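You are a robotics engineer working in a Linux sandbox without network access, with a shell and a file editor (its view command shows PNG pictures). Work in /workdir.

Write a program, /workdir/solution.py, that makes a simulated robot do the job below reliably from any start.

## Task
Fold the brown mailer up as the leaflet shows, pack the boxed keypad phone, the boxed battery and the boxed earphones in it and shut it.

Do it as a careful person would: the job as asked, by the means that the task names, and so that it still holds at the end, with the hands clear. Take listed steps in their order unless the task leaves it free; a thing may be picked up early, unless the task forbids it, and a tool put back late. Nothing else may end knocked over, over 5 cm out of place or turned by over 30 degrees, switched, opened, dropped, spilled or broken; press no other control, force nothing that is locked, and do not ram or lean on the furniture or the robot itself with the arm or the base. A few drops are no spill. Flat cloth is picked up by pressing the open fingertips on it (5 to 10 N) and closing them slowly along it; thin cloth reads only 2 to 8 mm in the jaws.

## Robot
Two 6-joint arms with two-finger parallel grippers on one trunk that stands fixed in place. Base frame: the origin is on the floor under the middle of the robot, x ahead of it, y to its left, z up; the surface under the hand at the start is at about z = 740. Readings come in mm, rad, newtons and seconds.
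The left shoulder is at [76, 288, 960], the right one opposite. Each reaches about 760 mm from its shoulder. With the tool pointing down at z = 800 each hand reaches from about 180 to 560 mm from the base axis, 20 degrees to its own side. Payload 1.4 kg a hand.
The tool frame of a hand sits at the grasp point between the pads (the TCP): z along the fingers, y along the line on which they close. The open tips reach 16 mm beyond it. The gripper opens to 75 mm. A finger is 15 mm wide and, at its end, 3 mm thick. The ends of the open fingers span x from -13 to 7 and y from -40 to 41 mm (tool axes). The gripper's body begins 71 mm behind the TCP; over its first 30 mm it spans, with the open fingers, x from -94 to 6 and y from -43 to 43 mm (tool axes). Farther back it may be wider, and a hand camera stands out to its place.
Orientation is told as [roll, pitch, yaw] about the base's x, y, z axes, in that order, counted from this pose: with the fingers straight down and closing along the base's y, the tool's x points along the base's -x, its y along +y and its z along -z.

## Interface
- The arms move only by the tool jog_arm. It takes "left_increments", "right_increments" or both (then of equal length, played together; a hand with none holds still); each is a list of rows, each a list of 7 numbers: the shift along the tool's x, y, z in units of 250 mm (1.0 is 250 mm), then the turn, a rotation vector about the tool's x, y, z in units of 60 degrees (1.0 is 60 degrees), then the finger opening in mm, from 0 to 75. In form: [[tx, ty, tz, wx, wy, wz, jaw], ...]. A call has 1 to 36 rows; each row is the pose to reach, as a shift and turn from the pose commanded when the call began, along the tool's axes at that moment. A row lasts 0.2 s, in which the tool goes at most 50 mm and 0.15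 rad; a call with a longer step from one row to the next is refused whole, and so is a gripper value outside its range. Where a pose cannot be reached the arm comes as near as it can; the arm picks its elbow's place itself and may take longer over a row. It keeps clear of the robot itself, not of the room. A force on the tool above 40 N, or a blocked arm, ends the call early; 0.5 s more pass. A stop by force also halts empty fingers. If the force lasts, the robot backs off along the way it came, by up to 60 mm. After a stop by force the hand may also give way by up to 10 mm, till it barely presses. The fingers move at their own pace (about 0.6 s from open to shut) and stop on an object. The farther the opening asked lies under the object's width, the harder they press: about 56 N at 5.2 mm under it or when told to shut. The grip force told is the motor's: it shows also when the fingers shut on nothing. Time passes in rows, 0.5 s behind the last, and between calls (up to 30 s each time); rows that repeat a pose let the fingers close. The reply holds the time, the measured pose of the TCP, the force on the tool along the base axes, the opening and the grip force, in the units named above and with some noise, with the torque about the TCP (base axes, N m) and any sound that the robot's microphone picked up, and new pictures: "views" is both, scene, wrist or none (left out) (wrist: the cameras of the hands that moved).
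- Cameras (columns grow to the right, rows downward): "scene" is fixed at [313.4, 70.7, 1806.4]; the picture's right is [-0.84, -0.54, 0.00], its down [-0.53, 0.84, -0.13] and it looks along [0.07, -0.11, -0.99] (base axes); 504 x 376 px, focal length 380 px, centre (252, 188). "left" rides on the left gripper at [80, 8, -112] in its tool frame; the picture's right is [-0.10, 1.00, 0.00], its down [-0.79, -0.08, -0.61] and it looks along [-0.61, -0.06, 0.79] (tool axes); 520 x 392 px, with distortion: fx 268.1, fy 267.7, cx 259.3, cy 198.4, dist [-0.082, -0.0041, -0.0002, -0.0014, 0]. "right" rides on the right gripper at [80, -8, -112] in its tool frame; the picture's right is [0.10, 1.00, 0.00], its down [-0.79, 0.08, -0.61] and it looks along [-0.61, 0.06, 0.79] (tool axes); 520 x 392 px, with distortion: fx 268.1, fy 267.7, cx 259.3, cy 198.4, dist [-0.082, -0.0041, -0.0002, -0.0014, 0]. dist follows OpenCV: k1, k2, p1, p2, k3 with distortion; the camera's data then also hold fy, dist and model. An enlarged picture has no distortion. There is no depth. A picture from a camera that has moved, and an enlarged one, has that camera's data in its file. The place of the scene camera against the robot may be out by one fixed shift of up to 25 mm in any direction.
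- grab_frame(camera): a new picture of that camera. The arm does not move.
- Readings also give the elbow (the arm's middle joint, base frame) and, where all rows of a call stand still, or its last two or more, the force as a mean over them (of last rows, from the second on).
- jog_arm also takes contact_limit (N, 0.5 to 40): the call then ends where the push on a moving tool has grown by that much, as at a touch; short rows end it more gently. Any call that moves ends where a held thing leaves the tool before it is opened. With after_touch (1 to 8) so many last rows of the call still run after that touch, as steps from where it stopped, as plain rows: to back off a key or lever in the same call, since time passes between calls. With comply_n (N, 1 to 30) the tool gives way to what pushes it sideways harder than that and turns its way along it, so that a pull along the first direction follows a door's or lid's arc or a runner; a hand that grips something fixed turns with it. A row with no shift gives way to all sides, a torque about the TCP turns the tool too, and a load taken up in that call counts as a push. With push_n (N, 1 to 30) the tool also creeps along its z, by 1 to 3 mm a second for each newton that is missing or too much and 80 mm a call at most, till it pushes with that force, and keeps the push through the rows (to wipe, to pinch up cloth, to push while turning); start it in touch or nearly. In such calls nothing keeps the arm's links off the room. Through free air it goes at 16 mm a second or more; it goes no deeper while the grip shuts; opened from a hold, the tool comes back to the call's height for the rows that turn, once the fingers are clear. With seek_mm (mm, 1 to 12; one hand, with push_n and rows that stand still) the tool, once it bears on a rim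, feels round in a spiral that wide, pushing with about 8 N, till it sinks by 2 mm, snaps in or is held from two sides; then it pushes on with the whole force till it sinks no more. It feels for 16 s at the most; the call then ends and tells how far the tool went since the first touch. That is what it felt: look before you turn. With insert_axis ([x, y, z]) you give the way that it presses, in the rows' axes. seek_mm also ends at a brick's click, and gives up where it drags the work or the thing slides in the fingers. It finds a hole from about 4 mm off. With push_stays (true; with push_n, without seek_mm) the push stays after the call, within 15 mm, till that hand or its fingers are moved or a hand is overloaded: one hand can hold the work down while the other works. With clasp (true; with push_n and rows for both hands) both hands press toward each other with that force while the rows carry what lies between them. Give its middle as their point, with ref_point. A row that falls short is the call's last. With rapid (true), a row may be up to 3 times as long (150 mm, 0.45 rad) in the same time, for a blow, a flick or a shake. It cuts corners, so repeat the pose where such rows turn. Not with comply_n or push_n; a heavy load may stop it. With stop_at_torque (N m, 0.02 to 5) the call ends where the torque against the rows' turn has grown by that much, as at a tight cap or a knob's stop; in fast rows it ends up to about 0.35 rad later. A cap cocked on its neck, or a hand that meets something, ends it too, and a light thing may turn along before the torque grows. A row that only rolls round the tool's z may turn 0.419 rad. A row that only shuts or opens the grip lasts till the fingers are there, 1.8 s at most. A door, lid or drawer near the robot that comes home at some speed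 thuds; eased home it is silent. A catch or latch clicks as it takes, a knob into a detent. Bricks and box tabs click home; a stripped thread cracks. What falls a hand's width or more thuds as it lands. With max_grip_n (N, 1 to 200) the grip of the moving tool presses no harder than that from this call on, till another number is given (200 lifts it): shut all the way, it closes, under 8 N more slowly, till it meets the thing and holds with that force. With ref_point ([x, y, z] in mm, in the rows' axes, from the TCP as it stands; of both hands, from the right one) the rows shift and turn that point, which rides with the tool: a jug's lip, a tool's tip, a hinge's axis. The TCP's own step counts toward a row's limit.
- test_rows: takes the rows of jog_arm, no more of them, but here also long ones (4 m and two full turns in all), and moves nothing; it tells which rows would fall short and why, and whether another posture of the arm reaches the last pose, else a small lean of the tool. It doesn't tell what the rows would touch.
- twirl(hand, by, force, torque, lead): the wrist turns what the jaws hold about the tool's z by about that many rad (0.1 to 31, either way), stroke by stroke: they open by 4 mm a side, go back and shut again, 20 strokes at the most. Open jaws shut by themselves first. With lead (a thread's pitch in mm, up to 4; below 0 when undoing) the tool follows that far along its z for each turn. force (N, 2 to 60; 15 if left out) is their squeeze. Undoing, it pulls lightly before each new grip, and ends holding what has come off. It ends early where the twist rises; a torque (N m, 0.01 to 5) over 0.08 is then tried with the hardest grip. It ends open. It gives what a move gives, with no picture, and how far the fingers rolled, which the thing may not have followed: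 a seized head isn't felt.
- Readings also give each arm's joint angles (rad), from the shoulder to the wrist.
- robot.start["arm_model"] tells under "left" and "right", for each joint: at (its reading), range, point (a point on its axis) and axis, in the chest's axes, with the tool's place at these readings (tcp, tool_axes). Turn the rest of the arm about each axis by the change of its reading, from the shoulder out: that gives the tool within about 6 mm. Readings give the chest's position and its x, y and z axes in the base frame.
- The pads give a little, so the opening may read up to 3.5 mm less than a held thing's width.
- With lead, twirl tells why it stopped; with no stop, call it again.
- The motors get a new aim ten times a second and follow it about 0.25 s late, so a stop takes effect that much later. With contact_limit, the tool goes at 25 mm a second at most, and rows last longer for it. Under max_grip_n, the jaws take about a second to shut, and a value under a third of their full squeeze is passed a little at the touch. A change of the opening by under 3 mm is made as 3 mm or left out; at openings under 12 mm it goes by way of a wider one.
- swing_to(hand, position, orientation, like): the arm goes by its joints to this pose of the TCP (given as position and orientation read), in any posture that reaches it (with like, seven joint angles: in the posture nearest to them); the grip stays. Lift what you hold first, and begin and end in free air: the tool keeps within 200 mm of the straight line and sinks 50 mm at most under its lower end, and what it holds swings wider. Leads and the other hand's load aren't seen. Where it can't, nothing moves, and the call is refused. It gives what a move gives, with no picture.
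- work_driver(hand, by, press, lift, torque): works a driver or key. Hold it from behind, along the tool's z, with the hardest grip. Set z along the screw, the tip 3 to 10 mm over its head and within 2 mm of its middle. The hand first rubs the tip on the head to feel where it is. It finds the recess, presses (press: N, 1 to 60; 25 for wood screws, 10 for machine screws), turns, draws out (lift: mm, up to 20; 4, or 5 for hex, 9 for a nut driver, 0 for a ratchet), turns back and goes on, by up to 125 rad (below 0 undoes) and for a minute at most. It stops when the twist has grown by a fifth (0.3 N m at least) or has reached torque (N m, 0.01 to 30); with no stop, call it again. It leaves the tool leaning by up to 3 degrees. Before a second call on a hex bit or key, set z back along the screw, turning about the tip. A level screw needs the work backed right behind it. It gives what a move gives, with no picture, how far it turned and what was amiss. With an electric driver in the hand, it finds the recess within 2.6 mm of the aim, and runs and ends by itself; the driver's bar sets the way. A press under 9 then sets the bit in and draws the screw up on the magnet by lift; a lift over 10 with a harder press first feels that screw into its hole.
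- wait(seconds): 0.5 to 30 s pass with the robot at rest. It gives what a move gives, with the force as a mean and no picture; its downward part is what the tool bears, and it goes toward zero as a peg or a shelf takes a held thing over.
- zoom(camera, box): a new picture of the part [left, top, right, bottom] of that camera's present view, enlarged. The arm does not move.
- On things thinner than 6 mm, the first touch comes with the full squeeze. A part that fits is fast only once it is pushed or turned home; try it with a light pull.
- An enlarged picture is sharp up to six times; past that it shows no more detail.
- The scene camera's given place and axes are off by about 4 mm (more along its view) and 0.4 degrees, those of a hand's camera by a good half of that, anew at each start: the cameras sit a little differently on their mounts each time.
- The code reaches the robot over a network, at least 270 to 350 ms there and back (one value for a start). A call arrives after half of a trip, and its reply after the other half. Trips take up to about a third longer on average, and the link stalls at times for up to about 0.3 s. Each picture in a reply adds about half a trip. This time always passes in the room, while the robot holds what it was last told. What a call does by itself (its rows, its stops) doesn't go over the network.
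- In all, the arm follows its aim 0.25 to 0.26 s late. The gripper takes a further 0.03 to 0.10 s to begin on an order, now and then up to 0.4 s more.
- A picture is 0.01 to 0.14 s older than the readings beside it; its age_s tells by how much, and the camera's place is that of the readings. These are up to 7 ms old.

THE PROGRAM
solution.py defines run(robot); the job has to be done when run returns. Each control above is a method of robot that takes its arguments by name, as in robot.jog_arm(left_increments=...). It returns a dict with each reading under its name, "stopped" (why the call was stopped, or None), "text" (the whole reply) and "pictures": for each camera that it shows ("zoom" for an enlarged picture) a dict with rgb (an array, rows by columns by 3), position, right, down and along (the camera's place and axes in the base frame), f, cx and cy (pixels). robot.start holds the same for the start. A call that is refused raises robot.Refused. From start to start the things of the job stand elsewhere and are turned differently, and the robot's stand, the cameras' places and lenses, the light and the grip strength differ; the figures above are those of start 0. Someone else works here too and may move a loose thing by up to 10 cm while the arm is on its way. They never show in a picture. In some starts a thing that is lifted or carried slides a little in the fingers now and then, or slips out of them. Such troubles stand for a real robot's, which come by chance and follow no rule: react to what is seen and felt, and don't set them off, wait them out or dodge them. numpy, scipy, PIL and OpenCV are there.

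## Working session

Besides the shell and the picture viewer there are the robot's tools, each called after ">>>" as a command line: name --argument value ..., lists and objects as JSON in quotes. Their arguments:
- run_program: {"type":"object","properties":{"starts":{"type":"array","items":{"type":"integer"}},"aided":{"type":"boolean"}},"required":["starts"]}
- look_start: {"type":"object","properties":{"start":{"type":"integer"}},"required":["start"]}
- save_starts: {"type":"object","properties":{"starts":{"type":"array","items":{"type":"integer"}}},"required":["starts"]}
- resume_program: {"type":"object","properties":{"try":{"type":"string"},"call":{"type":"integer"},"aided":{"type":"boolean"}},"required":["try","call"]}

Start 0 reads:
time: 0.0
left_position: [325.3, 74.1, 952.1]
left_orientation: [0.012, 0.007, 0.0]
left_force: [-0.3, 0.4, -0.9]
left_wrist_torque: [0.02, 0.02, -0.02]
left_grip_width: 74.9
left_grip_force: 0.0
left_joint angles: [0.632, 0.445, 0.0, 1.391, 1.318, 1.576, 0.634]
left_elbow: [168.1, 220.9, 1197.9]
right_position: [314.2, -239.2, 1001.3]
right_orientation: [0.003, 0.0, -0.003]
right_force: [0.9, -0.7, -0.2]
right_wrist_torque: [0.0, 0.03, -0.01]
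right_grip_width: 74.9
right_grip_force: 0.0
right_joint angles: [0.199, 0.124, 0.0, 1.609, 1.408, 1.567, 0.201]
right_elbow: [111.0, -290.1, 1222.0]
chest position: [-0.1, -0.2, 960.1]
chest axes: [[1.0, -0.0004, 0.0], [0.0004, 1.0, 0.0], [0.0, 0.0, 1.0]]
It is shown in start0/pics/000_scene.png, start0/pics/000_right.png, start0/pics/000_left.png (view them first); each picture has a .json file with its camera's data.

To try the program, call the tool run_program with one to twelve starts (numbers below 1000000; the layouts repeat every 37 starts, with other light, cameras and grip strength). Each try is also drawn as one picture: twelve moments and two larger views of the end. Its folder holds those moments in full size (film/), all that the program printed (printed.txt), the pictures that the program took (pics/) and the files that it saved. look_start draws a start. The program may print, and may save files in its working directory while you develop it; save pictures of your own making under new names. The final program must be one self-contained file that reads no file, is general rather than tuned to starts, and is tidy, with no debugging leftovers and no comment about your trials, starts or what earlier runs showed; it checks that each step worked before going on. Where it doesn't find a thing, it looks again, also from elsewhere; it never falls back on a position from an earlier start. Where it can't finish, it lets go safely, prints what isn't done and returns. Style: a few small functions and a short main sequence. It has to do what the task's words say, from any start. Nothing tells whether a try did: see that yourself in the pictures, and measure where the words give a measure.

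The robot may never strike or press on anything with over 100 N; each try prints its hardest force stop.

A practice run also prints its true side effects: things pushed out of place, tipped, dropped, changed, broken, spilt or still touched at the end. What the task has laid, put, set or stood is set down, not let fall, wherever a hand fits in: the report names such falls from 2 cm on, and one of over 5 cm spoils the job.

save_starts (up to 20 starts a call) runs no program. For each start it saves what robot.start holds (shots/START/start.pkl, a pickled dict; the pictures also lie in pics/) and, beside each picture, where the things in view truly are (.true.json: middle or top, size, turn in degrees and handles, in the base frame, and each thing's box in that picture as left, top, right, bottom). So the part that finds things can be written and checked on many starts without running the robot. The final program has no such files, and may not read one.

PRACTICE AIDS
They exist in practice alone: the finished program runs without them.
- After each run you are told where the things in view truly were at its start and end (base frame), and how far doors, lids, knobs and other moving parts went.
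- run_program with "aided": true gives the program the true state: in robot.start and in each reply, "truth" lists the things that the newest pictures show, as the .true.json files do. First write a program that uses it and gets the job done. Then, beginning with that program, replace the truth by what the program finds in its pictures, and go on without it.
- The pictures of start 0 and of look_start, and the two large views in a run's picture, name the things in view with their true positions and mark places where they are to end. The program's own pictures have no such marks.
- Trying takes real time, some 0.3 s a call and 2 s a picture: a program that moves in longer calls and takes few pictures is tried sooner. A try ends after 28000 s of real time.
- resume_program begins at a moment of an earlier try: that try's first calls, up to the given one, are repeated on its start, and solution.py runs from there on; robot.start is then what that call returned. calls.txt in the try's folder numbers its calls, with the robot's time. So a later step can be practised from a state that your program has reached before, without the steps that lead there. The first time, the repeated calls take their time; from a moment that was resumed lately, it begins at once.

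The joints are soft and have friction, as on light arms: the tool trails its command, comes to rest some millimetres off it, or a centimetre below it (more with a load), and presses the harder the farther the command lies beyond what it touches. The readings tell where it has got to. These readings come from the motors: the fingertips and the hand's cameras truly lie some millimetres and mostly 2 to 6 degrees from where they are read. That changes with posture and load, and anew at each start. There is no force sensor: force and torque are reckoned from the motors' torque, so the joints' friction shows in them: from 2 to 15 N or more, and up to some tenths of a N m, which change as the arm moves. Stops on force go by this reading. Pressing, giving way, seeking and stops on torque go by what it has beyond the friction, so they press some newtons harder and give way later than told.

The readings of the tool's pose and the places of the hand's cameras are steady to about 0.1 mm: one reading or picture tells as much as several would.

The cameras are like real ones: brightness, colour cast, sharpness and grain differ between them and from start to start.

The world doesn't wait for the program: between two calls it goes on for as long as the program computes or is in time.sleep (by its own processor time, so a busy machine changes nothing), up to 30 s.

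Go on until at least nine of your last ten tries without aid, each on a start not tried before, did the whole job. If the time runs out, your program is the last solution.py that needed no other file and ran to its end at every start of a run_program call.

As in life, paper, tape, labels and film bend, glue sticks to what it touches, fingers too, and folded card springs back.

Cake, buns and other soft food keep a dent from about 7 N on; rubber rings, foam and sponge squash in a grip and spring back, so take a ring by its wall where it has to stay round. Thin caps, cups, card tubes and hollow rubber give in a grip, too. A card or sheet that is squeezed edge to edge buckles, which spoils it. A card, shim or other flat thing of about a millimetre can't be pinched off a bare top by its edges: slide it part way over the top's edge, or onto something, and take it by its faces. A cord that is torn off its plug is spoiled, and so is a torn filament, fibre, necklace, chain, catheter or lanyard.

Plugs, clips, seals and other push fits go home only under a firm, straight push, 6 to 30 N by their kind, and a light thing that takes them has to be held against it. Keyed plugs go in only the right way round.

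```bash
cd /workdir; ls -laR . | head -50; cat start0/pics/*.json; nproc; free -g; python3 -c "import cv2, scipy, numpy; print(cv2.__version__, scipy.__version__, numpy.__version__)"
```

```text
.:
total 16
drwxr-xr-x  4 agent agent 4096 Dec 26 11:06 .
drwxr-xr-x 22 root  root  4096 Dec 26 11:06 ..
drwxr-xr-x  2 agent agent 4096 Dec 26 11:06 pics
drwxr-xr-x  3 agent agent 4096 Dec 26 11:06 start0

./pics:
total 8
drwxr-xr-x 2 agent agent 4096 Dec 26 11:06 .
drwxr-xr-x 4 agent agent 4096 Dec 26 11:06 ..

./start0:
total 12
drwxr-xr-x 3 agent agent 4096 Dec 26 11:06 .
drwxr-xr-x 4 agent agent 4096 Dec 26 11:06 ..
drwxr-xr-x 2 agent agent 4096 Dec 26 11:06 pics

./start0/pics:
total 828
drwxr-xr-x 2 agent agent   4096 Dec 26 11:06 .
drwxr-xr-x 3 agent agent   4096 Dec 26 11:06 ..
-rw-r--r-- 1 agent agent    276 Jan  1  1970 000_left.json
-rw-r--r-- 1 agent agent 262640 Jan  1  1970 000_left.png
-rw-r--r-- 1 agent agent    274 Jan  1  1970 000_right.json
-rw-r--r-- 1 agent agent 260247 Jan  1  1970 000_right.png
-rw-r--r-- 1 agent agent    193 Jan  1  1970 000_scene.json
-rw-r--r-- 1 agent agent 296137 Jan  1  1970 000_scene.png
{"position": [246.4, 80.4, 1064.2], "right": [0.0961, 0.9952, 0.0122], "down": [0.7909, -0.0838, 0.6061], "along": [0.6043, -0.0485, -0.7952], "f": 268.1, "cx": 259.3, "cy": 198.4, "fy": 267.7, "dist": [-0.082, -0.0041, -0.0002, -0.0014, 0], "model": "radial", "age_s": 0.039}{"position": [234.5, -247.7, 1112.9], "right": [-0.0952, 0.9954, 0.0052], "down": [0.7867, 0.072, 0.6131], "along": [0.6099, 0.0625, -0.79], "f": 268.1, "cx": 259.3, "cy": 198.4, "fy": 267.7, "dist": [-0.082, -0.0041, -0.0002, -0.0014, 0], "model": "radial", "age_s": 0.036}{"position": [313.4, 70.7, 1806.4], "right": [-0.8423, -0.539, 0.0], "down": [-0.5347, 0.8356, -0.1262], "along":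 [0.068, -0.1063, -0.992], "f": 379.9, "cx": 252.0, "cy": 188.0, "age_s": 0.096}2
               total        used        free      shared  buff/cache   available
Mem:               3           0           3           0           0           3
Swap:              0           0           0
4.12.0 1.16.1 2.3.5
```

View /workdir/start0/pics/000_scene.png

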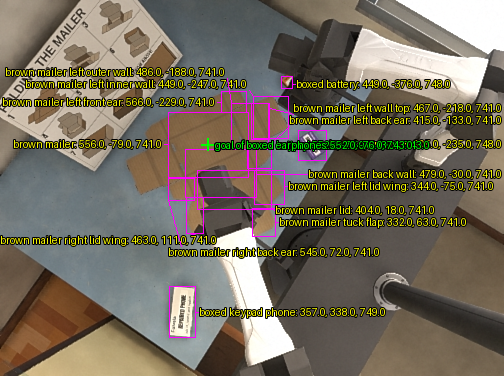

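View /workdir/start0/pics/000_right.png

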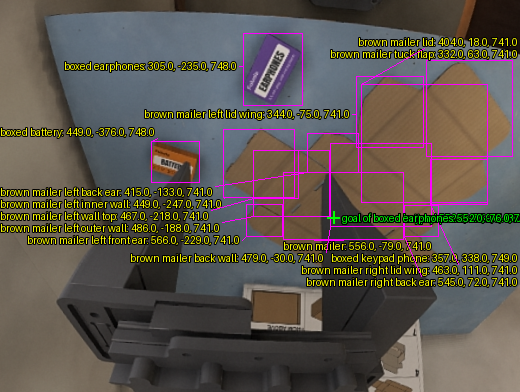

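View /workdir/start0/pics/000_left.png

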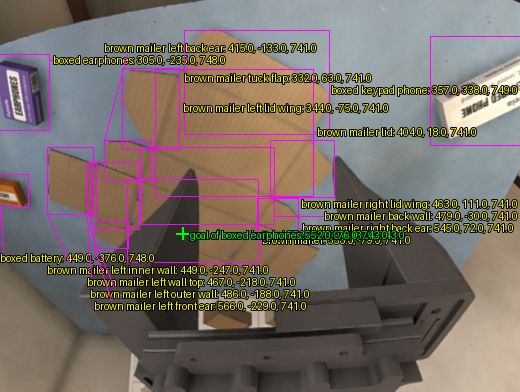

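>>> save_starts --starts '[0,1,2,3,4,5,6,7,8,9,10,11,12,13,14,15,16,17,18,19]'

```text
shots/0: start.pkl, pics/000_scene.true.json, pics/000_right.true.json, pics/000_left.true.json
shots/1: start.pkl, pics/000_scene.true.json, pics/000_right.true.json, pics/000_left.true.json
shots/2: start.pkl, pics/000_scene.true.json, pics/000_right.true.json, pics/000_left.true.json
shots/3: start.pkl, pics/000_scene.true.json, pics/000_right.true.json, pics/000_left.true.json
shots/4: start.pkl, pics/000_scene.true.json, pics/000_right.true.json, pics/000_left.true.json
shots/5: start.pkl, pics/000_scene.true.json, pics/000_right.true.json, pics/000_left.true.json
shots/6: start.pkl, pics/000_scene.true.json, pics/000_right.true.json, pics/000_left.true.json
shots/7: start.pkl, pics/000_scene.true.json, pics/000_right.true.json, pics/000_left.true.json
shots/8: start.pkl, pics/000_scene.true.json, pics/000_right.true.json, pics/000_left.true.json
shots/9: start.pkl, pics/000_scene.true.json, pics/000_right.true.json, pics/000_left.true.json
shots/10: start.pkl, pics/000_scene.true.json, pics/000_right.true.json, pics/000_left.true.json
shots/11: start.pkl, pics/000_scene.true.json, pics/000_right.true.json, pics/000_left.true.json
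shots/12: start.pkl, pics/000_scene.true.json, pics/000_right.true.json, pics/000_left.true.json
shots/13: start.pkl, pics/000_scene.true.json, pics/000_right.true.json, pics/000_left.true.json
shots/14: start.pkl, pics/000_scene.true.json, pics/000_right.true.json, pics/000_left.true.json
shots/15: start.pkl, pics/000_scene.true.json, pics/000_right.true.json, pics/000_left.true.json
shots/16: start.pkl, pics/000_scene.true.json, pics/000_right.true.json, pics/000_left.true.json
shots/17: start.pkl, pics/000_scene.true.json, pics/000_right.true.json, pics/000_left.true.json
shots/18: start.pkl, pics/000_scene.true.json, pics/000_right.true.json, pics/000_left.true.json
shots/19: start.pkl, pics/000_scene.true.json, pics/000_right.true.json, pics/000_left.true.json
```

>>> save_starts --starts '[20,21,22,23,24,25,26,27,28,29,30,31,32,33,34,35,36]'

```text
shots/20: start.pkl, pics/000_scene.true.json, pics/000_right.true.json, pics/000_left.true.json
shots/21: start.pkl, pics/000_scene.true.json, pics/000_right.true.json, pics/000_left.true.json
shots/22: start.pkl, pics/000_scene.true.json, pics/000_right.true.json, pics/000_left.true.json
shots/23: start.pkl, pics/000_scene.true.json, pics/000_right.true.json, pics/000_left.true.json
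shots/24: start.pkl, pics/000_scene.true.json, pics/000_right.true.json, pics/000_left.true.json
shots/25: start.pkl, pics/000_scene.true.json, pics/000_right.true.json, pics/000_left.true.json
shots/26: start.pkl, pics/000_scene.true.json, pics/000_right.true.json, pics/000_left.true.json
shots/27: start.pkl, pics/000_scene.true.json, pics/000_right.true.json, pics/000_left.true.json
shots/28: start.pkl, pics/000_scene.true.json, pics/000_right.true.json, pics/000_left.true.json
shots/29: start.pkl, pics/000_scene.true.json, pics/000_right.true.json, pics/000_left.true.json
shots/30: start.pkl, pics/000_scene.true.json, pics/000_right.true.json, pics/000_left.true.json
shots/31: start.pkl, pics/000_scene.true.json, pics/000_right.true.json, pics/000_left.true.json
shots/32: start.pkl, pics/000_scene.true.json, pics/000_right.true.json, pics/000_left.true.json
shots/33: start.pkl, pics/000_scene.true.json, pics/000_right.true.json, pics/000_left.true.json
shots/34: start.pkl, pics/000_scene.true.json, pics/000_right.true.json, pics/000_left.true.json
shots/35: start.pkl, pics/000_scene.true.json, pics/000_right.true.json, pics/000_left.true.json
shots/36: start.pkl, pics/000_scene.true.json, pics/000_right.true.json, pics/000_left.true.json
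```

```bash
cd /workdir; ls -R shots/0; cat shots/0/pics/000_scene.true.json; echo; python3 -c "
import pickle,pprint
s=pickle.load(open('shots/0/start.pkl','rb'))
for k,v in s.items():
    if k=='pictures':
        for c,p in v.items(): print(c,{a:(b.shape if a=='rgb' else b) for a,b in p.items()})
    else: print(k, ':', v)
"
```

```text
shots/0:
pics
start.pkl

shots/0/pics:
000_left.json
000_left.png
000_left.true.json
000_right.json
000_right.png
000_right.true.json
000_scene.json
000_scene.png
000_scene.true.json
{"time_s": 0.0, "things": [{"name": "brown mailer", "centre": [556.0, -79.0, 741.0], "size": [196.0, 118.0, 3.0], "yaw": 58.0, "tilt": 0, "foot_top_z": [740.0, 743.0], "box": [168, 112, 248, 177]}, {"name": "boxed keypad phone", "centre": [357.0, 338.0, 749.0], "size": [124.0, 54.0, 19.0], "yaw": -62.0, "tilt": 0, "foot_top_z": [740.0, 759.0], "box": [169, 286, 195, 337]}, {"name": "brown mailer inside", "top": [552.0, -76.0, 743.0], "size": [152.0, 91.0], "yaw": 58.0}, {"name": "boxed battery", "centre": [449.0, -376.0, 748.0], "size": [68.0, 44.0, 16.0], "yaw": 73.0, "tilt": 0, "foot_top_z": [740.0, 756.0], "box": [281, 76, 292, 88]}, {"name": "boxed earphones", "centre": [305.0, -235.0, 748.0], "size": [72.0, 46.0, 17.0], "yaw": 156.0, "tilt": 0, "foot_top_z": [740.0, 757.0], "box": [298, 130, 326, 160]}, {"name": "brown mailer tuck flap", "centre": [332.0, 63.0, 741.0], "handles": [[315.0, 74.0, 741.0]], "moves": "turns", "axis": [0.54, 0.84, 0.0], "pivot": [356.0, 48.0, 741.0], "now": -0.0, "shut_open": [90.0, 0.0], "box": [252, 208, 275, 236]}, {"name": "brown mailer lid", "centre": [404.0, 18.0, 741.0], "moves": "turns", "axis": [0.54, 0.84, 0.0], "pivot": [453.0, -13.0, 741.0], "now": -0.0, "shut_open": [90.0, 0.0], "box": [197, 170, 271, 209]},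 {"name": "brown mailer left lid wing", "centre": [344.0, -75.0, 741.0], "handles": [[322.0, -88.0, 741.0]], "moves": "turns", "axis": [-0.84, 0.54, 0.0], "pivot": [359.0, -57.0, 741.0], "now": 0.0, "shut_open": [90.0, 0.0], "box": [254, 170, 284, 204]}, {"name": "brown mailer right lid wing", "centre": [463.0, 111.0, 741.0], "handles": [[465.0, 137.0, 741.0]], "moves": "turns", "axis": [0.84, -0.54, 0.0], "pivot": [452.0, 90.0, 741.0], "now": 0.0, "shut_open": [90.0, 0.0], "box": [186, 197, 203, 233]}, {"name": "brown mailer back wall", "centre": [479.0, -30.0, 741.0], "moves": "turns", "axis": [0.54, 0.84, 0.0], "pivot": [506.0, -47.0, 741.0], "now": -0.0, "shut_open": [90.0, 0.0], "box": [185, 149, 256, 197]}, {"name": "brown mailer left inner wall", "centre": [449.0, -247.0, 741.0], "handles": [[436.0, -266.0, 741.0]], "moves": "turns", "axis": [-0.84, 0.54, 0.0], "pivot": [465.0, -220.0, 741.0], "now": 0.0, "shut_open": [90.0, 0.0], "box": [253, 96, 288, 138]}, {"name": "brown mailer left back ear", "centre": [415.0, -133.0, 741.0], "handles": [[407.0, -153.0, 741.0]], "moves": "turns", "axis": [-0.84, 0.54, 0.0], "pivot": [428.0, -110.0, 741.0], "now": 0.0, "shut_open": [90.0, 0.0], "box": [247, 143, 271, 168]}, {"name": "brown mailer left wall top", "centre": [467.0, -218.0, 741.0], "moves": "turns", "axis": [-0.84, 0.54, 0.0], "pivot": [469.0, -215.0, 741.0], "now": 0.0, "shut_open": [90.0, 0.0], "box": [251, 103, 269, 139]}, {"name": "brown mailer right back ear", "centre": [545.0, 72.0, 741.0], "handles": [[560.0, 87.0, 741.0]], "moves": "turns", "axis": [0.84, -0.54, 0.0], "pivot": [529.0, 50.0, 741.0], "now": 0.0, "shut_open": [90.0, 0.0], "box": [168, 178, 194, 200]}, {"name": "brown mailer left outer wall", "centre": [486.0, -188.0, 741.0], "moves": "turns",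 "axis": [-0.84, 0.54, 0.0], "pivot": [503.0, -162.0, 741.0], "now": -0.0, "shut_open": [90.0, 0.0], "box": [231, 103, 268, 149]}, {"name": "brown mailer left front ear", "centre": [566.0, -229.0, 741.0], "handles": [[551.0, -244.0, 741.0]], "moves": "turns", "axis": [-0.84, 0.54, 0.0], "pivot": [582.0, -208.0, 741.0], "now": -0.0, "shut_open": [90.0, 0.0], "box": [221, 91, 246, 112]}]}
stopped : None
text : time: 0.0
left_position: [325.3, 74.1, 952.1]
left_orientation: [0.012, 0.007, 0.0]
left_force: [-0.3, 0.4, -0.9]
left_wrist_torque: [0.02, 0.02, -0.02]
left_grip_width: 74.9
left_grip_force: 0.0
left_joint angles: [0.632, 0.445, 0.0, 1.391, 1.318, 1.576, 0.634]
left_elbow: [168.1, 220.9, 1197.9]
right_position: [314.2, -239.2, 1001.3]
right_orientation: [0.003, 0.0, -0.003]
right_force: [0.9, -0.7, -0.2]
right_wrist_torque: [0.0, 0.03, -0.01]
right_grip_width: 74.9
right_grip_force: 0.0
right_joint angles: [0.199, 0.124, 0.0, 1.609, 1.408, 1.567, 0.201]
right_elbow: [111.0, -290.1, 1222.0]
chest position: [-0.1, -0.2, 960.1]
chest axes: [[1.0, -0.0004, 0.0], [0.0004, 1.0, 0.0], [0.0, 0.0, 1.0]]
time : 0.0
left_position : [325.3, 74.1, 952.1]
left_orientation : [0.012, 0.007, 0.0]
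left_force : [-0.3, 0.4, -0.9]
left_wrist_torque : [0.02, 0.02, -0.02]
left_grip_width : 74.9
left_grip_force : 0.0
left_joint angles : [0.632, 0.445, 0.0, 1.391, 1.318, 1.576, 0.634]
left_elbow : [168.1, 220.9, 1197.9]
right_position : [314.2, -239.2, 1001.3]
right_orientation : [0.003, 0.0, -0.003]
right_force : [0.9, -0.7, -0.2]
right_wrist_torque : [0.0, 0.03, -0.01]
right_grip_width : 74.9
right_grip_force : 0.0
right_joint angles : [0.199, 0.124, 0.0, 1.609, 1.408, 1.567, 0.201]
right_elbow : [111.0, -290.1, 1222.0]
chest position : [-0.1, -0.2, 960.1]
chest axes : [[1.0, -0.0004, 0.0], [0.0004, 1.0, 0.0], [0.0, 0.0, 1.0]]
scene {'position': array([ 313.4,   70.7, 1806.4]), 'right': array([-0.8423, -0.539 ,  0.    ]), 'down': array([-0.5347,  0.8356, -0.1262]), 'along': array([ 0.068 , -0.1063, -0.992 ]), 'f': 379.9, 'cx': 252.0, 'cy': 188.0, 'age_s': 0.096, 'rgb': (376, 504, 3)}
right {'position': array([ 234.5, -247.7, 1112.9]), 'right': array([-0.0952,  0.9954,  0.0052]), 'down': array([0.7867, 0.072 , 0.6131]), 'along': array([ 0.6099,  0.0625, -0.79  ]), 'f': 268.1, 'cx': 259.3, 'cy': 198.4, 'fy': 267.7, 'dist': array([-0.082 , -0.0041, -0.0002, -0.0014,  0.    ]), 'model': 'radial', 'age_s': 0.036, 'rgb': (392, 520, 3)}
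left {'position': array([ 246.4,   80.4, 1064.2]), 'right': array([0.0961, 0.9952, 0.0122]), 'down': array([ 0.7909, -0.0838,  0.6061]), 'along': array([ 0.6043, -0.0485, -0.7952]), 'f': 268.1, 'cx': 259.3, 'cy': 198.4, 'fy': 267.7, 'dist': array([-0.082 , -0.0041, -0.0002, -0.0014,  0.    ]), 'model': 'radial', 'age_s': 0.039, 'rgb': (392, 520, 3)}
arm_model : {'left': {'at': [0.63268, 0.44488, 0.0, 1.39068, 1.31842, 1.57656, 0.6339], 'range': [[-2.58309, 3.01942], [-1.53589, 2.05949], [0.0, 0.0], [0.03491, 3.05433], [-1.53589, 1.53589], [0.03491, 3.10669], [-2.05949, 2.05949]], 'point': [[60.0, 300.0, -40.9], [76.1, 288.2, 0.0], [76.1, 288.2, 0.0], [167.7, 221.0, 238.3], [371.1, 71.9, 232.1], [402.2, 49.1, 157.6], [370.1, 72.9, 122.8]], 'axis': [[0.0, 0.0, -1.0], [0.5913, 0.8065, 0.0], [0.0, 0.0, 0.0], [0.5913, 0.8065, 0.0], [0.5913, 0.8065, 0.0], [0.8064, -0.5912, -0.0124], [0.0066, -0.0119, 0.9999]], 'slides': [False, False, False, False, False, False, False], 'tcp': [325.3, 74.4, -7.9], 'tool_axes': [[-1.0, -0.0012, 0.0066], [-0.0011, 0.9999, 0.0119], [-0.0066, 0.0119, -0.9999]]}, 'right': {'at': [0.19879, 0.12357, 0.0, 1.60902, 1.40761, 1.56696, 0.20141], 'range': [[-2.58309, 3.01942], [-1.53589, 2.05949], [0.0, 0.0], [0.03491, 3.05433], [-1.53589, 1.53589], [0.03491, 3.10669], [-2.05949, 2.05949]], 'point': [[60.0, -300.0, -40.9], [79.6, -296.0, 0.0], [79.6, -296.0, 0.0], [111.5, -289.6, 262.0], [358.0, -239.9, 281.7], [396.8, -232.1, 207.8], [358.1, -239.8, 172.4]], 'axis': [[0.0, 0.0, 1.0], [-0.1975, 0.9803, 0.0], [0.0, 0.0, 0.0], [-0.1975, 0.9803, 0.0], [-0.1975, 0.9803, 0.0], [-0.9803, -0.1975, -0.0013], [0.0005, 0.004, -1.0]], 'slides': [False, False, False, False, False, False, False], 'tcp': [314.2, -239.2, 41.4], 'tool_axes': [[-1.0, 0.0027, -0.0005], [0.0027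, 1.0, 0.004], [0.0005, 0.004, -1.0]]}}
```

```bash
cd /workdir; mkdir -p dev; cat > dev/mont.py <<'E'
import cv2, numpy as np, sys
def mont(files, out, cols=3, scale=1.0, labels=None):
    ims=[cv2.imread(f) if isinstance(f,str) else f for f in files]
    ims=[cv2.resize(i,None,fx=scale,fy=scale,interpolation=cv2.INTER_CUBIC if scale>1 else cv2.INTER_AREA) for i in ims]
    h=max(i.shape[0] for i in ims); w=max(i.shape[1] for i in ims)
    rows=(len(ims)+cols-1)//cols
    M=np.zeros((rows*h,cols*w,3),np.uint8)
    for k,i in enumerate(ims):
        r,c=divmod(k,cols); M[r*h:r*h+i.shape[0],c*w:c*w+i.shape[1]]=i
        if labels: cv2.putText(M,str(labels[k]),(c*w+4,r*h+16),0,0.55,(0,255,255),2)
    cv2.imwrite(out,M)
E
python3 -c "
import sys; sys.path.insert(0,'dev')
from mont import *
for j in range(3):
    ks=list(range(12*j,12*j+12))
    mont([f'shots/{k}/pics/000_scene.png' for k in ks], f'dev/sc{j}.png',4,1,ks)
mont(['shots/0/pics/000_scene.png'],'dev/a.png',1,3)
"
```

```text
(no output)
```

View /workdir/dev/a.png

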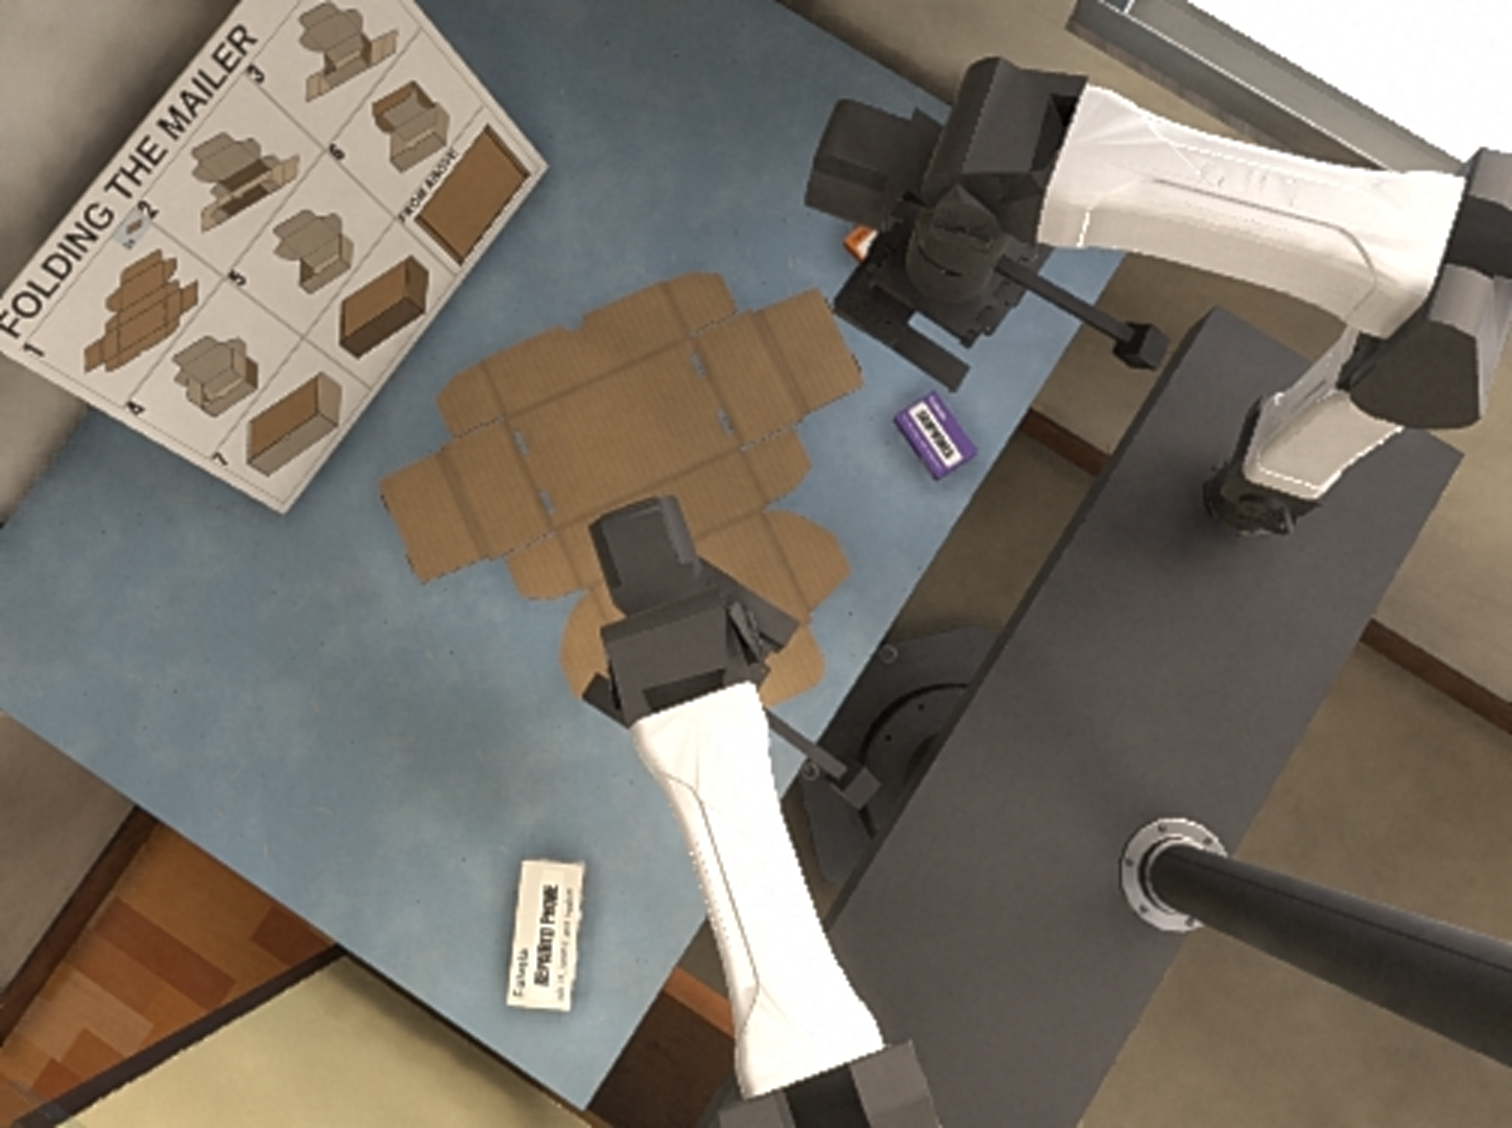

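View /workdir/dev/sc0.png

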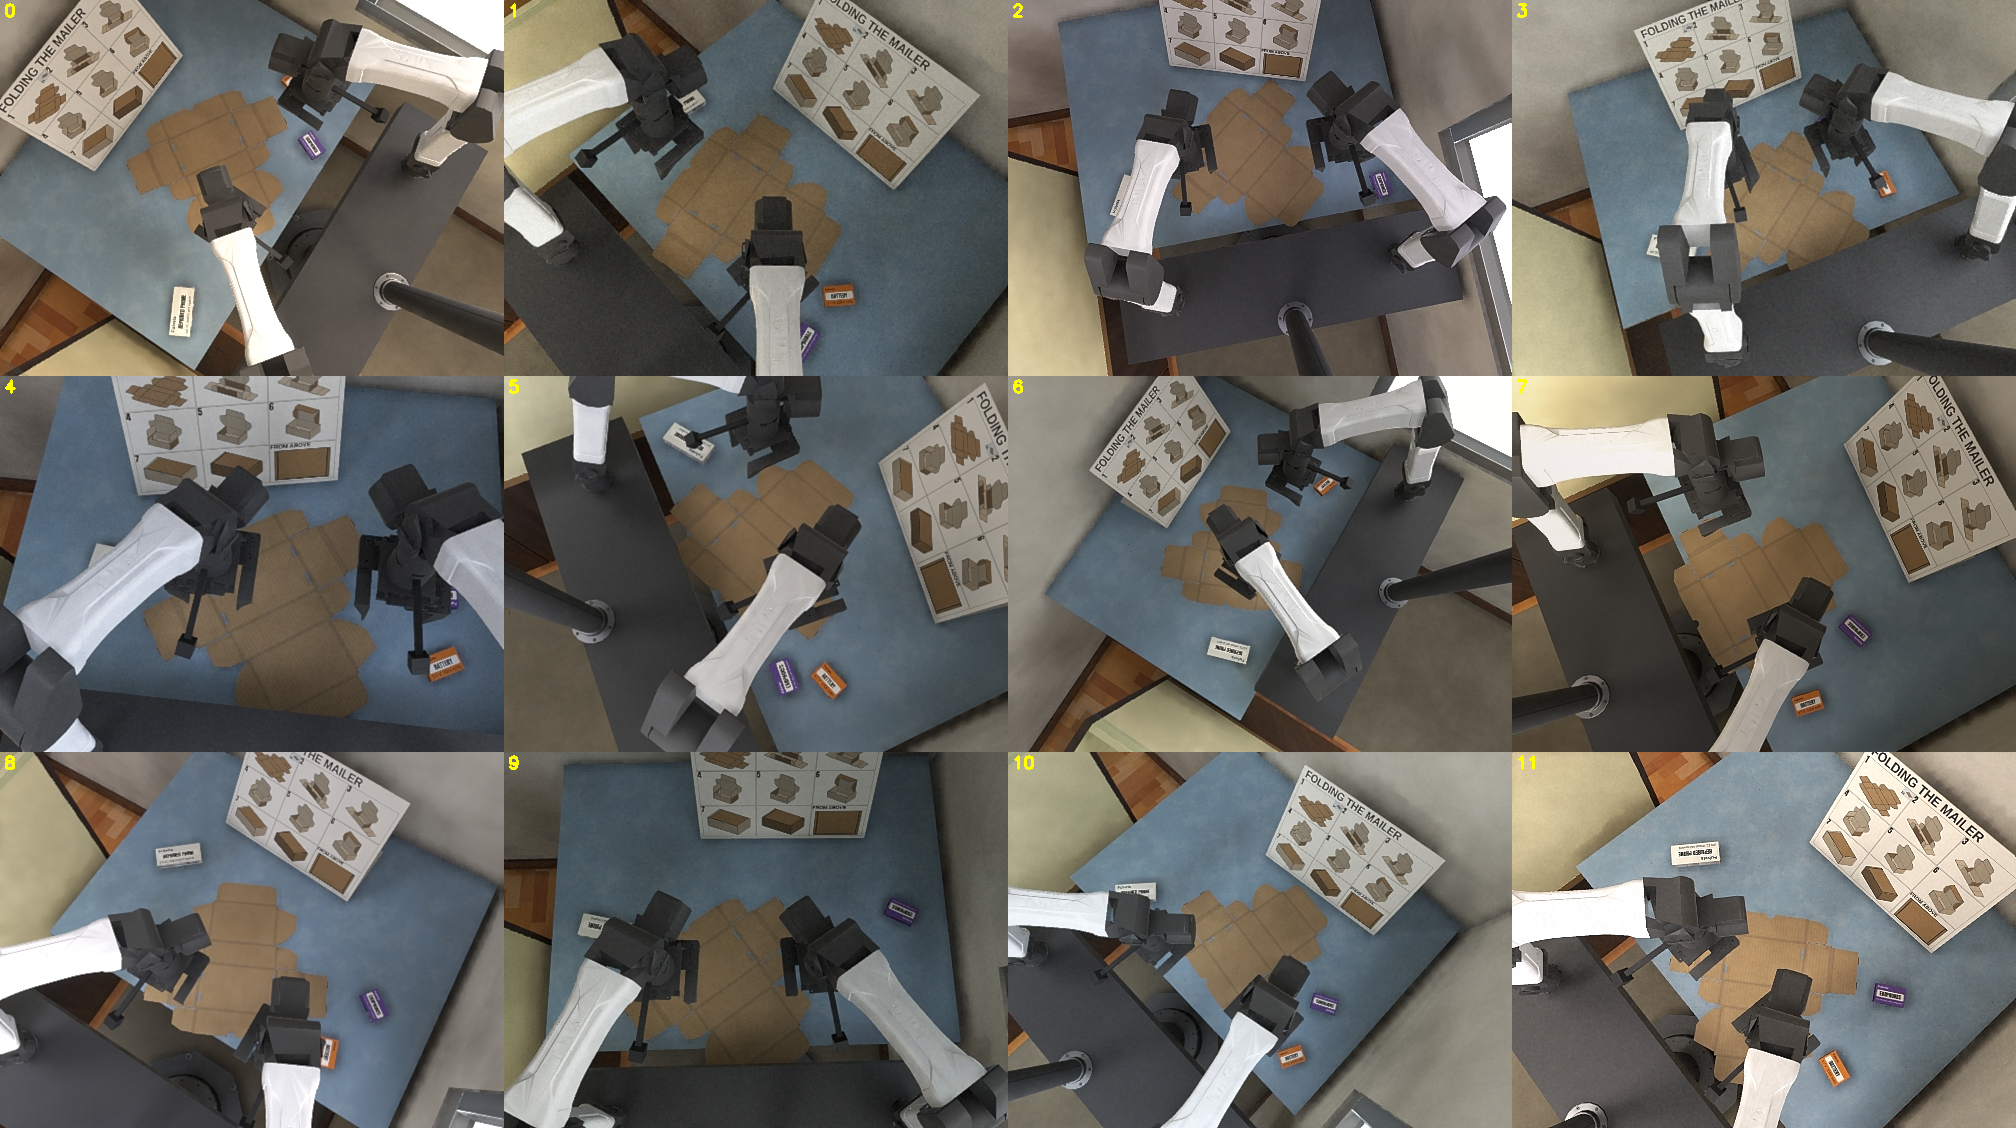

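```bash
cd /workdir; python3 -c "
import json,pickle,numpy as np
for k in range(37):
    T={}
    for c in ['left','right','scene']:
        for t in json.load(open(f'shots/{k}/pics/000_{c}.true.json'))['things']: T[t['name']]=t
    m=T.get('brown mailer'); l=T.get('brown mailer lid')
    s=pickle.load(open(f'shots/{k}/start.pkl','rb'))
    d=None
    if l and m:
        v=np.array(l['centre'])-m['centre']; d=round(np.degrees(np.arctan2(v[1],v[0]))), round(np.hypot(*v[:2]))
    print(k,m and (m['centre'],m['size'],m['yaw']),d,[(T[n]['centre'][:2],T[n]['yaw'],T[n]['size']) if n in T else None for n in ['boxed keypad phone','boxed battery','boxed earphones']], s['chest position'] if 'chest position' in s else '', set(n for n in T if 'mailer' not in n and 'boxed' not in n))
"
```

```text
0 ([556.0, -79.0, 741.0], [196.0, 118.0, 3.0], 58.0) (147, 180) [([357.0, 338.0], -62.0, [124.0, 54.0, 19.0]), ([449.0, -376.0], 73.0, [68.0, 44.0, 16.0]), ([305.0, -235.0], 156.0, [72.0, 46.0, 17.0])] [-0.1, -0.2, 960.1] set()
1 ([418.0, 195.0, 741.0], [196.0, 118.0, 3.0], -168.0) (-78, 180) [([494.0, 449.0], -7.0, [124.0, 54.0, 19.0]), ([425.0, -171.0], -40.0, [68.0, 44.0, 16.0]), ([296.0, -182.0], 12.0, [72.0, 46.0, 17.0])] [-0.1, 0.0, 960.0] set()
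2 ([453.0, 75.0, 741.0], [196.0, 118.0, 3.0], 129.0) (-141, 179) [([358.0, 413.0], -28.0, [124.0, 54.0, 19.0]), ([493.0, -331.0], -169.0, [68.0, 44.0, 16.0]), ([254.0, -331.0], -172.0, [72.0, 46.0, 17.0])] [0.1, 0.2, 960.1] set()
3 ([380.0, 91.0, 741.0], [196.0, 118.0, 3.0], 126.0) (-144, 180) [([340.0, 376.0], -123.0, [124.0, 54.0, 19.0]), ([298.0, -237.0], 177.0, [68.0, 44.0, 16.0]), ([544.0, -175.0], 116.0, [72.0, 46.0, 17.0])] [0.3, 0.0, 960.1] set()
4 ([405.0, 55.0, 741.0], [196.0, 118.0, 3.0], 123.0) (-147, 180) [([386.0, 368.0], -7.0, [124.0, 54.0, 19.0]), ([284.0, -298.0], -64.0, [68.0, 44.0, 16.0]), ([416.0, -293.0], 92.0, [72.0, 46.0, 17.0])] [0.1, 0.2, 959.9] set()
5 ([316.0, 28.0, 741.0], [196.0, 118.0, 3.0], -67.0) (23, 180) [([289.0, 370.0], 124.0, [124.0, 54.0, 19.0]), ([356.0, -301.0], -72.0, [68.0, 44.0, 16.0]), ([270.0, -254.0], 86.0, [72.0, 46.0, 17.0])] [-0.1, 0.1, 960.0] set()
6 ([411.0, 169.0, 741.0], [196.0, 118.0, 3.0], -157.0) (-67, 180) [([283.0, 392.0], 17.0, [124.0, 54.0, 19.0]), ([288.0, -248.0], 72.0, [68.0, 44.0, 16.0]), ([431.0, -211.0], -111.0, [72.0, 46.0, 17.0])] [0.0, 0.0, 959.9] set()
7 ([325.0, 61.0, 741.0], [196.0, 118.0, 3.0], -87.0) None [([426.0, 388.0], 98.0, [124.0, 54.0, 19.0]), ([370.0, -238.0], -9.0, [68.0, 44.0, 16.0]), ([557.0, -141.0], 109.0, [72.0, 46.0, 17.0])] [0.1, 0.1, 960.0] set()
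8 ([425.0, -10.0, 741.0], [196.0, 118.0, 3.0], -65.0) None [([662.0, 327.0], -50.0, [124.0, 54.0, 19.0]), ([402.0, -280.0], -163.0, [68.0, 44.0, 16.0]), ([564.0, -329.0], -128.0, [72.0, 46.0, 17.0])] [-0.0, 0.0, 960.2] set()
9 ([388.0, 102.0, 741.0], [196.0, 118.0, 3.0], 124.0) (-146, 179) [([486.0, 363.0], 77.0, [124.0, 54.0, 19.0]), ([366.0, -229.0], 166.0, [68.0, 44.0, 16.0]), ([512.0, -364.0], 63.0, [72.0, 46.0, 17.0])] [0.1, -0.0, 960.0] set()
10 ([437.0, -60.0, 741.0], [196.0, 118.0, 3.0], -99.0) None [([359.0, 304.0], -42.0, [124.0, 54.0, 19.0]), ([348.0, -367.0], -27.0, [68.0, 44.0, 16.0]), ([518.0, -336.0], 117.0, [72.0, 46.0, 17.0])] [0.0, -0.1, 960.0] set()
11 ([457.0, 37.0, 741.0], [196.0, 118.0, 3.0], 132.0) (-138, 180) [([504.0, 367.0], 145.0, [124.0, 54.0, 19.0]), ([416.0, -261.0], -101.0, [68.0, 44.0, 16.0]), ([632.0, -224.0], -53.0, [72.0, 46.0, 17.0])] [-0.0, -0.1, 960.0] set()
12 ([401.0, 78.0, 741.0], [196.0, 118.0, 3.0], -88.0) None [([392.0, 409.0], 149.0, [124.0, 54.0, 19.0]), ([447.0, -202.0], 6.0, [68.0, 44.0, 16.0]), ([554.0, -300.0], 20.0, [72.0, 46.0, 17.0])] [0.1, -0.0, 960.1] set()
13 ([306.0, -64.0, 741.0], [196.0, 118.0, 3.0], -70.0) None [([477.0, 375.0], 84.0, [124.0, 54.0, 19.0]), ([546.0, -321.0], -58.0, [68.0, 44.0, 16.0]), ([544.0, -226.0], 91.0, [72.0, 46.0, 17.0])] [-0.1, 0.1, 959.9] set()
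14 ([466.0, 16.0, 741.0], [196.0, 118.0, 3.0], -60.0) None [([370.0, 388.0], 108.0, [124.0, 54.0, 19.0]), ([566.0, -305.0], 0.0, [68.0, 44.0, 16.0]), ([605.0, -218.0], -90.0, [72.0, 46.0, 17.0])] [-0.0, -0.0, 960.1] set()
15 ([433.0, -40.0, 741.0], [196.0, 118.0, 3.0], 125.0) (-145, 180) [([298.0, 322.0], -100.0, [124.0, 54.0, 19.0]), ([301.0, -325.0], 114.0, [68.0, 44.0, 16.0]), ([445.0, -323.0], 171.0, [72.0, 46.0, 17.0])] [-0.0, -0.1, 960.1] set()
16 ([372.0, 76.0, 741.0], [196.0, 118.0, 3.0], -68.0) None [([452.0, 376.0], -105.0, [124.0, 54.0, 19.0]), ([343.0, -290.0], -64.0, [68.0, 44.0, 16.0]), ([459.0, -213.0], 16.0, [72.0, 46.0, 17.0])] [0.1, -0.1, 959.9] set()
17 ([415.0, -141.0, 741.0], [196.0, 118.0, 3.0], -74.0) None [([332.0, 307.0], 115.0, [124.0, 54.0, 19.0]), ([231.0, -201.0], -85.0, [68.0, 44.0, 16.0]), ([311.0, -433.0], -157.0, [72.0, 46.0, 17.0])] [0.0, 0.1, 960.1] set()
18 ([473.0, 28.0, 741.0], [196.0, 118.0, 3.0], -119.0) (-29, 179) [([435.0, 355.0], -84.0, [124.0, 54.0, 19.0]), ([427.0, -272.0], 80.0, [68.0, 44.0, 16.0]), ([652.0, -356.0], -152.0, [72.0, 46.0, 17.0])] [0.2, 0.0, 959.9] set()
19 ([501.0, 51.0, 741.0], [196.0, 118.0, 3.0], -153.0) (-63, 179) [([518.0, 394.0], 165.0, [124.0, 54.0, 19.0]), ([544.0, -319.0], 125.0, [68.0, 44.0, 16.0]), ([699.0, -279.0], -90.0, [72.0, 46.0, 17.0])] [-0.0, -0.1, 959.8] set()
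20 ([477.0, -56.0, 741.0], [196.0, 118.0, 3.0], 9.0) (99, 179) [([294.0, 328.0], 110.0, [124.0, 54.0, 19.0]), ([263.0, -208.0], -117.0, [68.0, 44.0, 16.0]), ([384.0, -326.0], -24.0, [72.0, 46.0, 17.0])] [-0.0, 0.0, 960.0] set()
21 ([498.0, 89.0, 741.0], [196.0, 118.0, 3.0], 145.0) (-125, 180) [([354.0, 382.0], 123.0, [124.0, 54.0, 19.0]), ([586.0, -216.0], -38.0, [68.0, 44.0, 16.0]), ([350.0, -328.0], -29.0, [72.0, 46.0, 17.0])] [-0.0, -0.0, 960.1] set()
22 ([397.0, -42.0, 741.0], [196.0, 118.0, 3.0], 46.0) (136, 179) [([347.0, 306.0], 130.0, [124.0, 54.0, 19.0]), ([596.0, -214.0], 29.0, [68.0, 44.0, 16.0]), ([441.0, -424.0], -127.0, [72.0, 46.0, 17.0])] [0.0, -0.0, 960.1] set()
23 ([359.0, -262.0, 741.0], [196.0, 118.0, 3.0], -81.0) None [([713.0, -169.0], -18.0, [124.0, 54.0, 19.0]), ([143.0, -497.0], -4.0, [68.0, 44.0, 16.0]), ([306.0, -545.0], -2.0, [72.0, 46.0, 17.0])] [0.1, 0.1, 960.2] set()
24 ([339.0, 36.0, 741.0], [196.0, 118.0, 3.0], -74.0) None [([407.0, 358.0], -51.0, [124.0, 54.0, 19.0]), ([344.0, -275.0], 134.0, [68.0, 44.0, 16.0]), ([469.0, -312.0], -137.0, [72.0, 46.0, 17.0])] [-0.1, -0.0, 960.0] set()
25 ([378.0, -311.0, 741.0], [196.0, 118.0, 3.0], -159.0) (-69, 179) [([667.0, -74.0], -38.0, [124.0, 54.0, 19.0]), ([143.0, -520.0], -139.0, [68.0, 44.0, 16.0]), ([254.0, -584.0], -12.0, [72.0, 46.0, 17.0])] [0.0, 0.0, 960.0] set()
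26 ([440.0, 18.0, 741.0], [196.0, 118.0, 3.0], -94.0) None [([380.0, 378.0], -12.0, [124.0, 54.0, 19.0]), ([430.0, -277.0], -48.0, [68.0, 44.0, 16.0]), ([615.0, -252.0], -84.0, [72.0, 46.0, 17.0])] [-0.0, -0.1, 960.0] set()
27 ([437.0, -188.0, 741.0], [196.0, 118.0, 3.0], 178.0) (-92, 179) [([625.0, -26.0], 44.0, [124.0, 54.0, 19.0]), ([224.0, -463.0], 67.0, [68.0, 44.0, 16.0]), ([226.0, -310.0], 147.0, [72.0, 46.0, 17.0])] [0.0, -0.1, 960.0] set()
28 ([398.0, 51.0, 741.0], [196.0, 118.0, 3.0], -19.0) (71, 180) [([482.0, 450.0], -29.0, [124.0, 54.0, 19.0]), ([350.0, -181.0], 91.0, [68.0, 44.0, 16.0]), ([423.0, -315.0], 9.0, [72.0, 46.0, 17.0])] [0.0, 0.0, 960.0] set()
29 ([315.0, 12.0, 741.0], [196.0, 118.0, 3.0], -73.0) None [([584.0, 281.0], -85.0, [124.0, 54.0, 19.0]), ([367.0, -325.0], -35.0, [68.0, 44.0, 16.0]), ([507.0, -222.0], 70.0, [72.0, 46.0, 17.0])] [-0.1, -0.1, 960.0] set()
30 ([409.0, -78.0, 741.0], [196.0, 118.0, 3.0], -84.0) None [([569.0, 327.0], 131.0, [124.0, 54.0, 19.0]), ([599.0, -274.0], 30.0, [68.0, 44.0, 16.0]), ([608.0, -383.0], -61.0, [72.0, 46.0, 17.0])] [-0.0, 0.0, 959.9] set()
31 ([467.0, -4.0, 741.0], [196.0, 118.0, 3.0], -126.0) (-36, 180) [([383.0, 388.0], -63.0, [124.0, 54.0, 19.0]), ([541.0, -358.0], -160.0, [68.0, 44.0, 16.0]), ([636.0, -279.0], -11.0, [72.0, 46.0, 17.0])] [0.0, 0.1, 960.1] set()
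32 ([486.0, -10.0, 741.0], [196.0, 118.0, 3.0], 27.0) (116, 180) [([367.0, 417.0], 48.0, [124.0, 54.0, 19.0]), ([445.0, -300.0], -165.0, [68.0, 44.0, 16.0]), ([594.0, -212.0], -43.0, [72.0, 46.0, 17.0])] [-0.2, 0.1, 960.0] set()
33 ([399.0, 69.0, 741.0], [196.0, 118.0, 3.0], -46.0) (44, 180) [([465.0, 436.0], -5.0, [124.0, 54.0, 19.0]), ([660.0, -146.0], 35.0, [68.0, 44.0, 16.0]), ([402.0, -333.0], -103.0, [72.0, 46.0, 17.0])] [0.1, 0.1, 960.0] set()
34 ([245.0, 31.0, 741.0], [196.0, 118.0, 3.0], -106.0) None [([284.0, 423.0], -159.0, [124.0, 54.0, 19.0]), ([212.0, -262.0], -58.0, [68.0, 44.0, 16.0]), ([372.0, -238.0], -70.0, [72.0, 46.0, 17.0])] [0.0, 0.2, 959.9] set()
35 ([353.0, -22.0, 741.0], [196.0, 118.0, 3.0], -96.0) None [([321.0, 362.0], 105.0, [124.0, 54.0, 19.0]), ([526.0, -316.0], -74.0, [68.0, 44.0, 16.0]), ([301.0, -343.0], -79.0, [72.0, 46.0, 17.0])] [0.0, -0.2, 960.0] set()
36 ([386.0, 74.0, 741.0], [196.0, 118.0, 3.0], -76.0) None [([388.0, 433.0], -72.0, [124.0, 54.0, 19.0]), ([447.0, -255.0], 17.0, [68.0, 44.0, 16.0]), ([293.0, -211.0], -89.0, [72.0, 46.0, 17.0])] [0.1, -0.2, 960.0] set()
```

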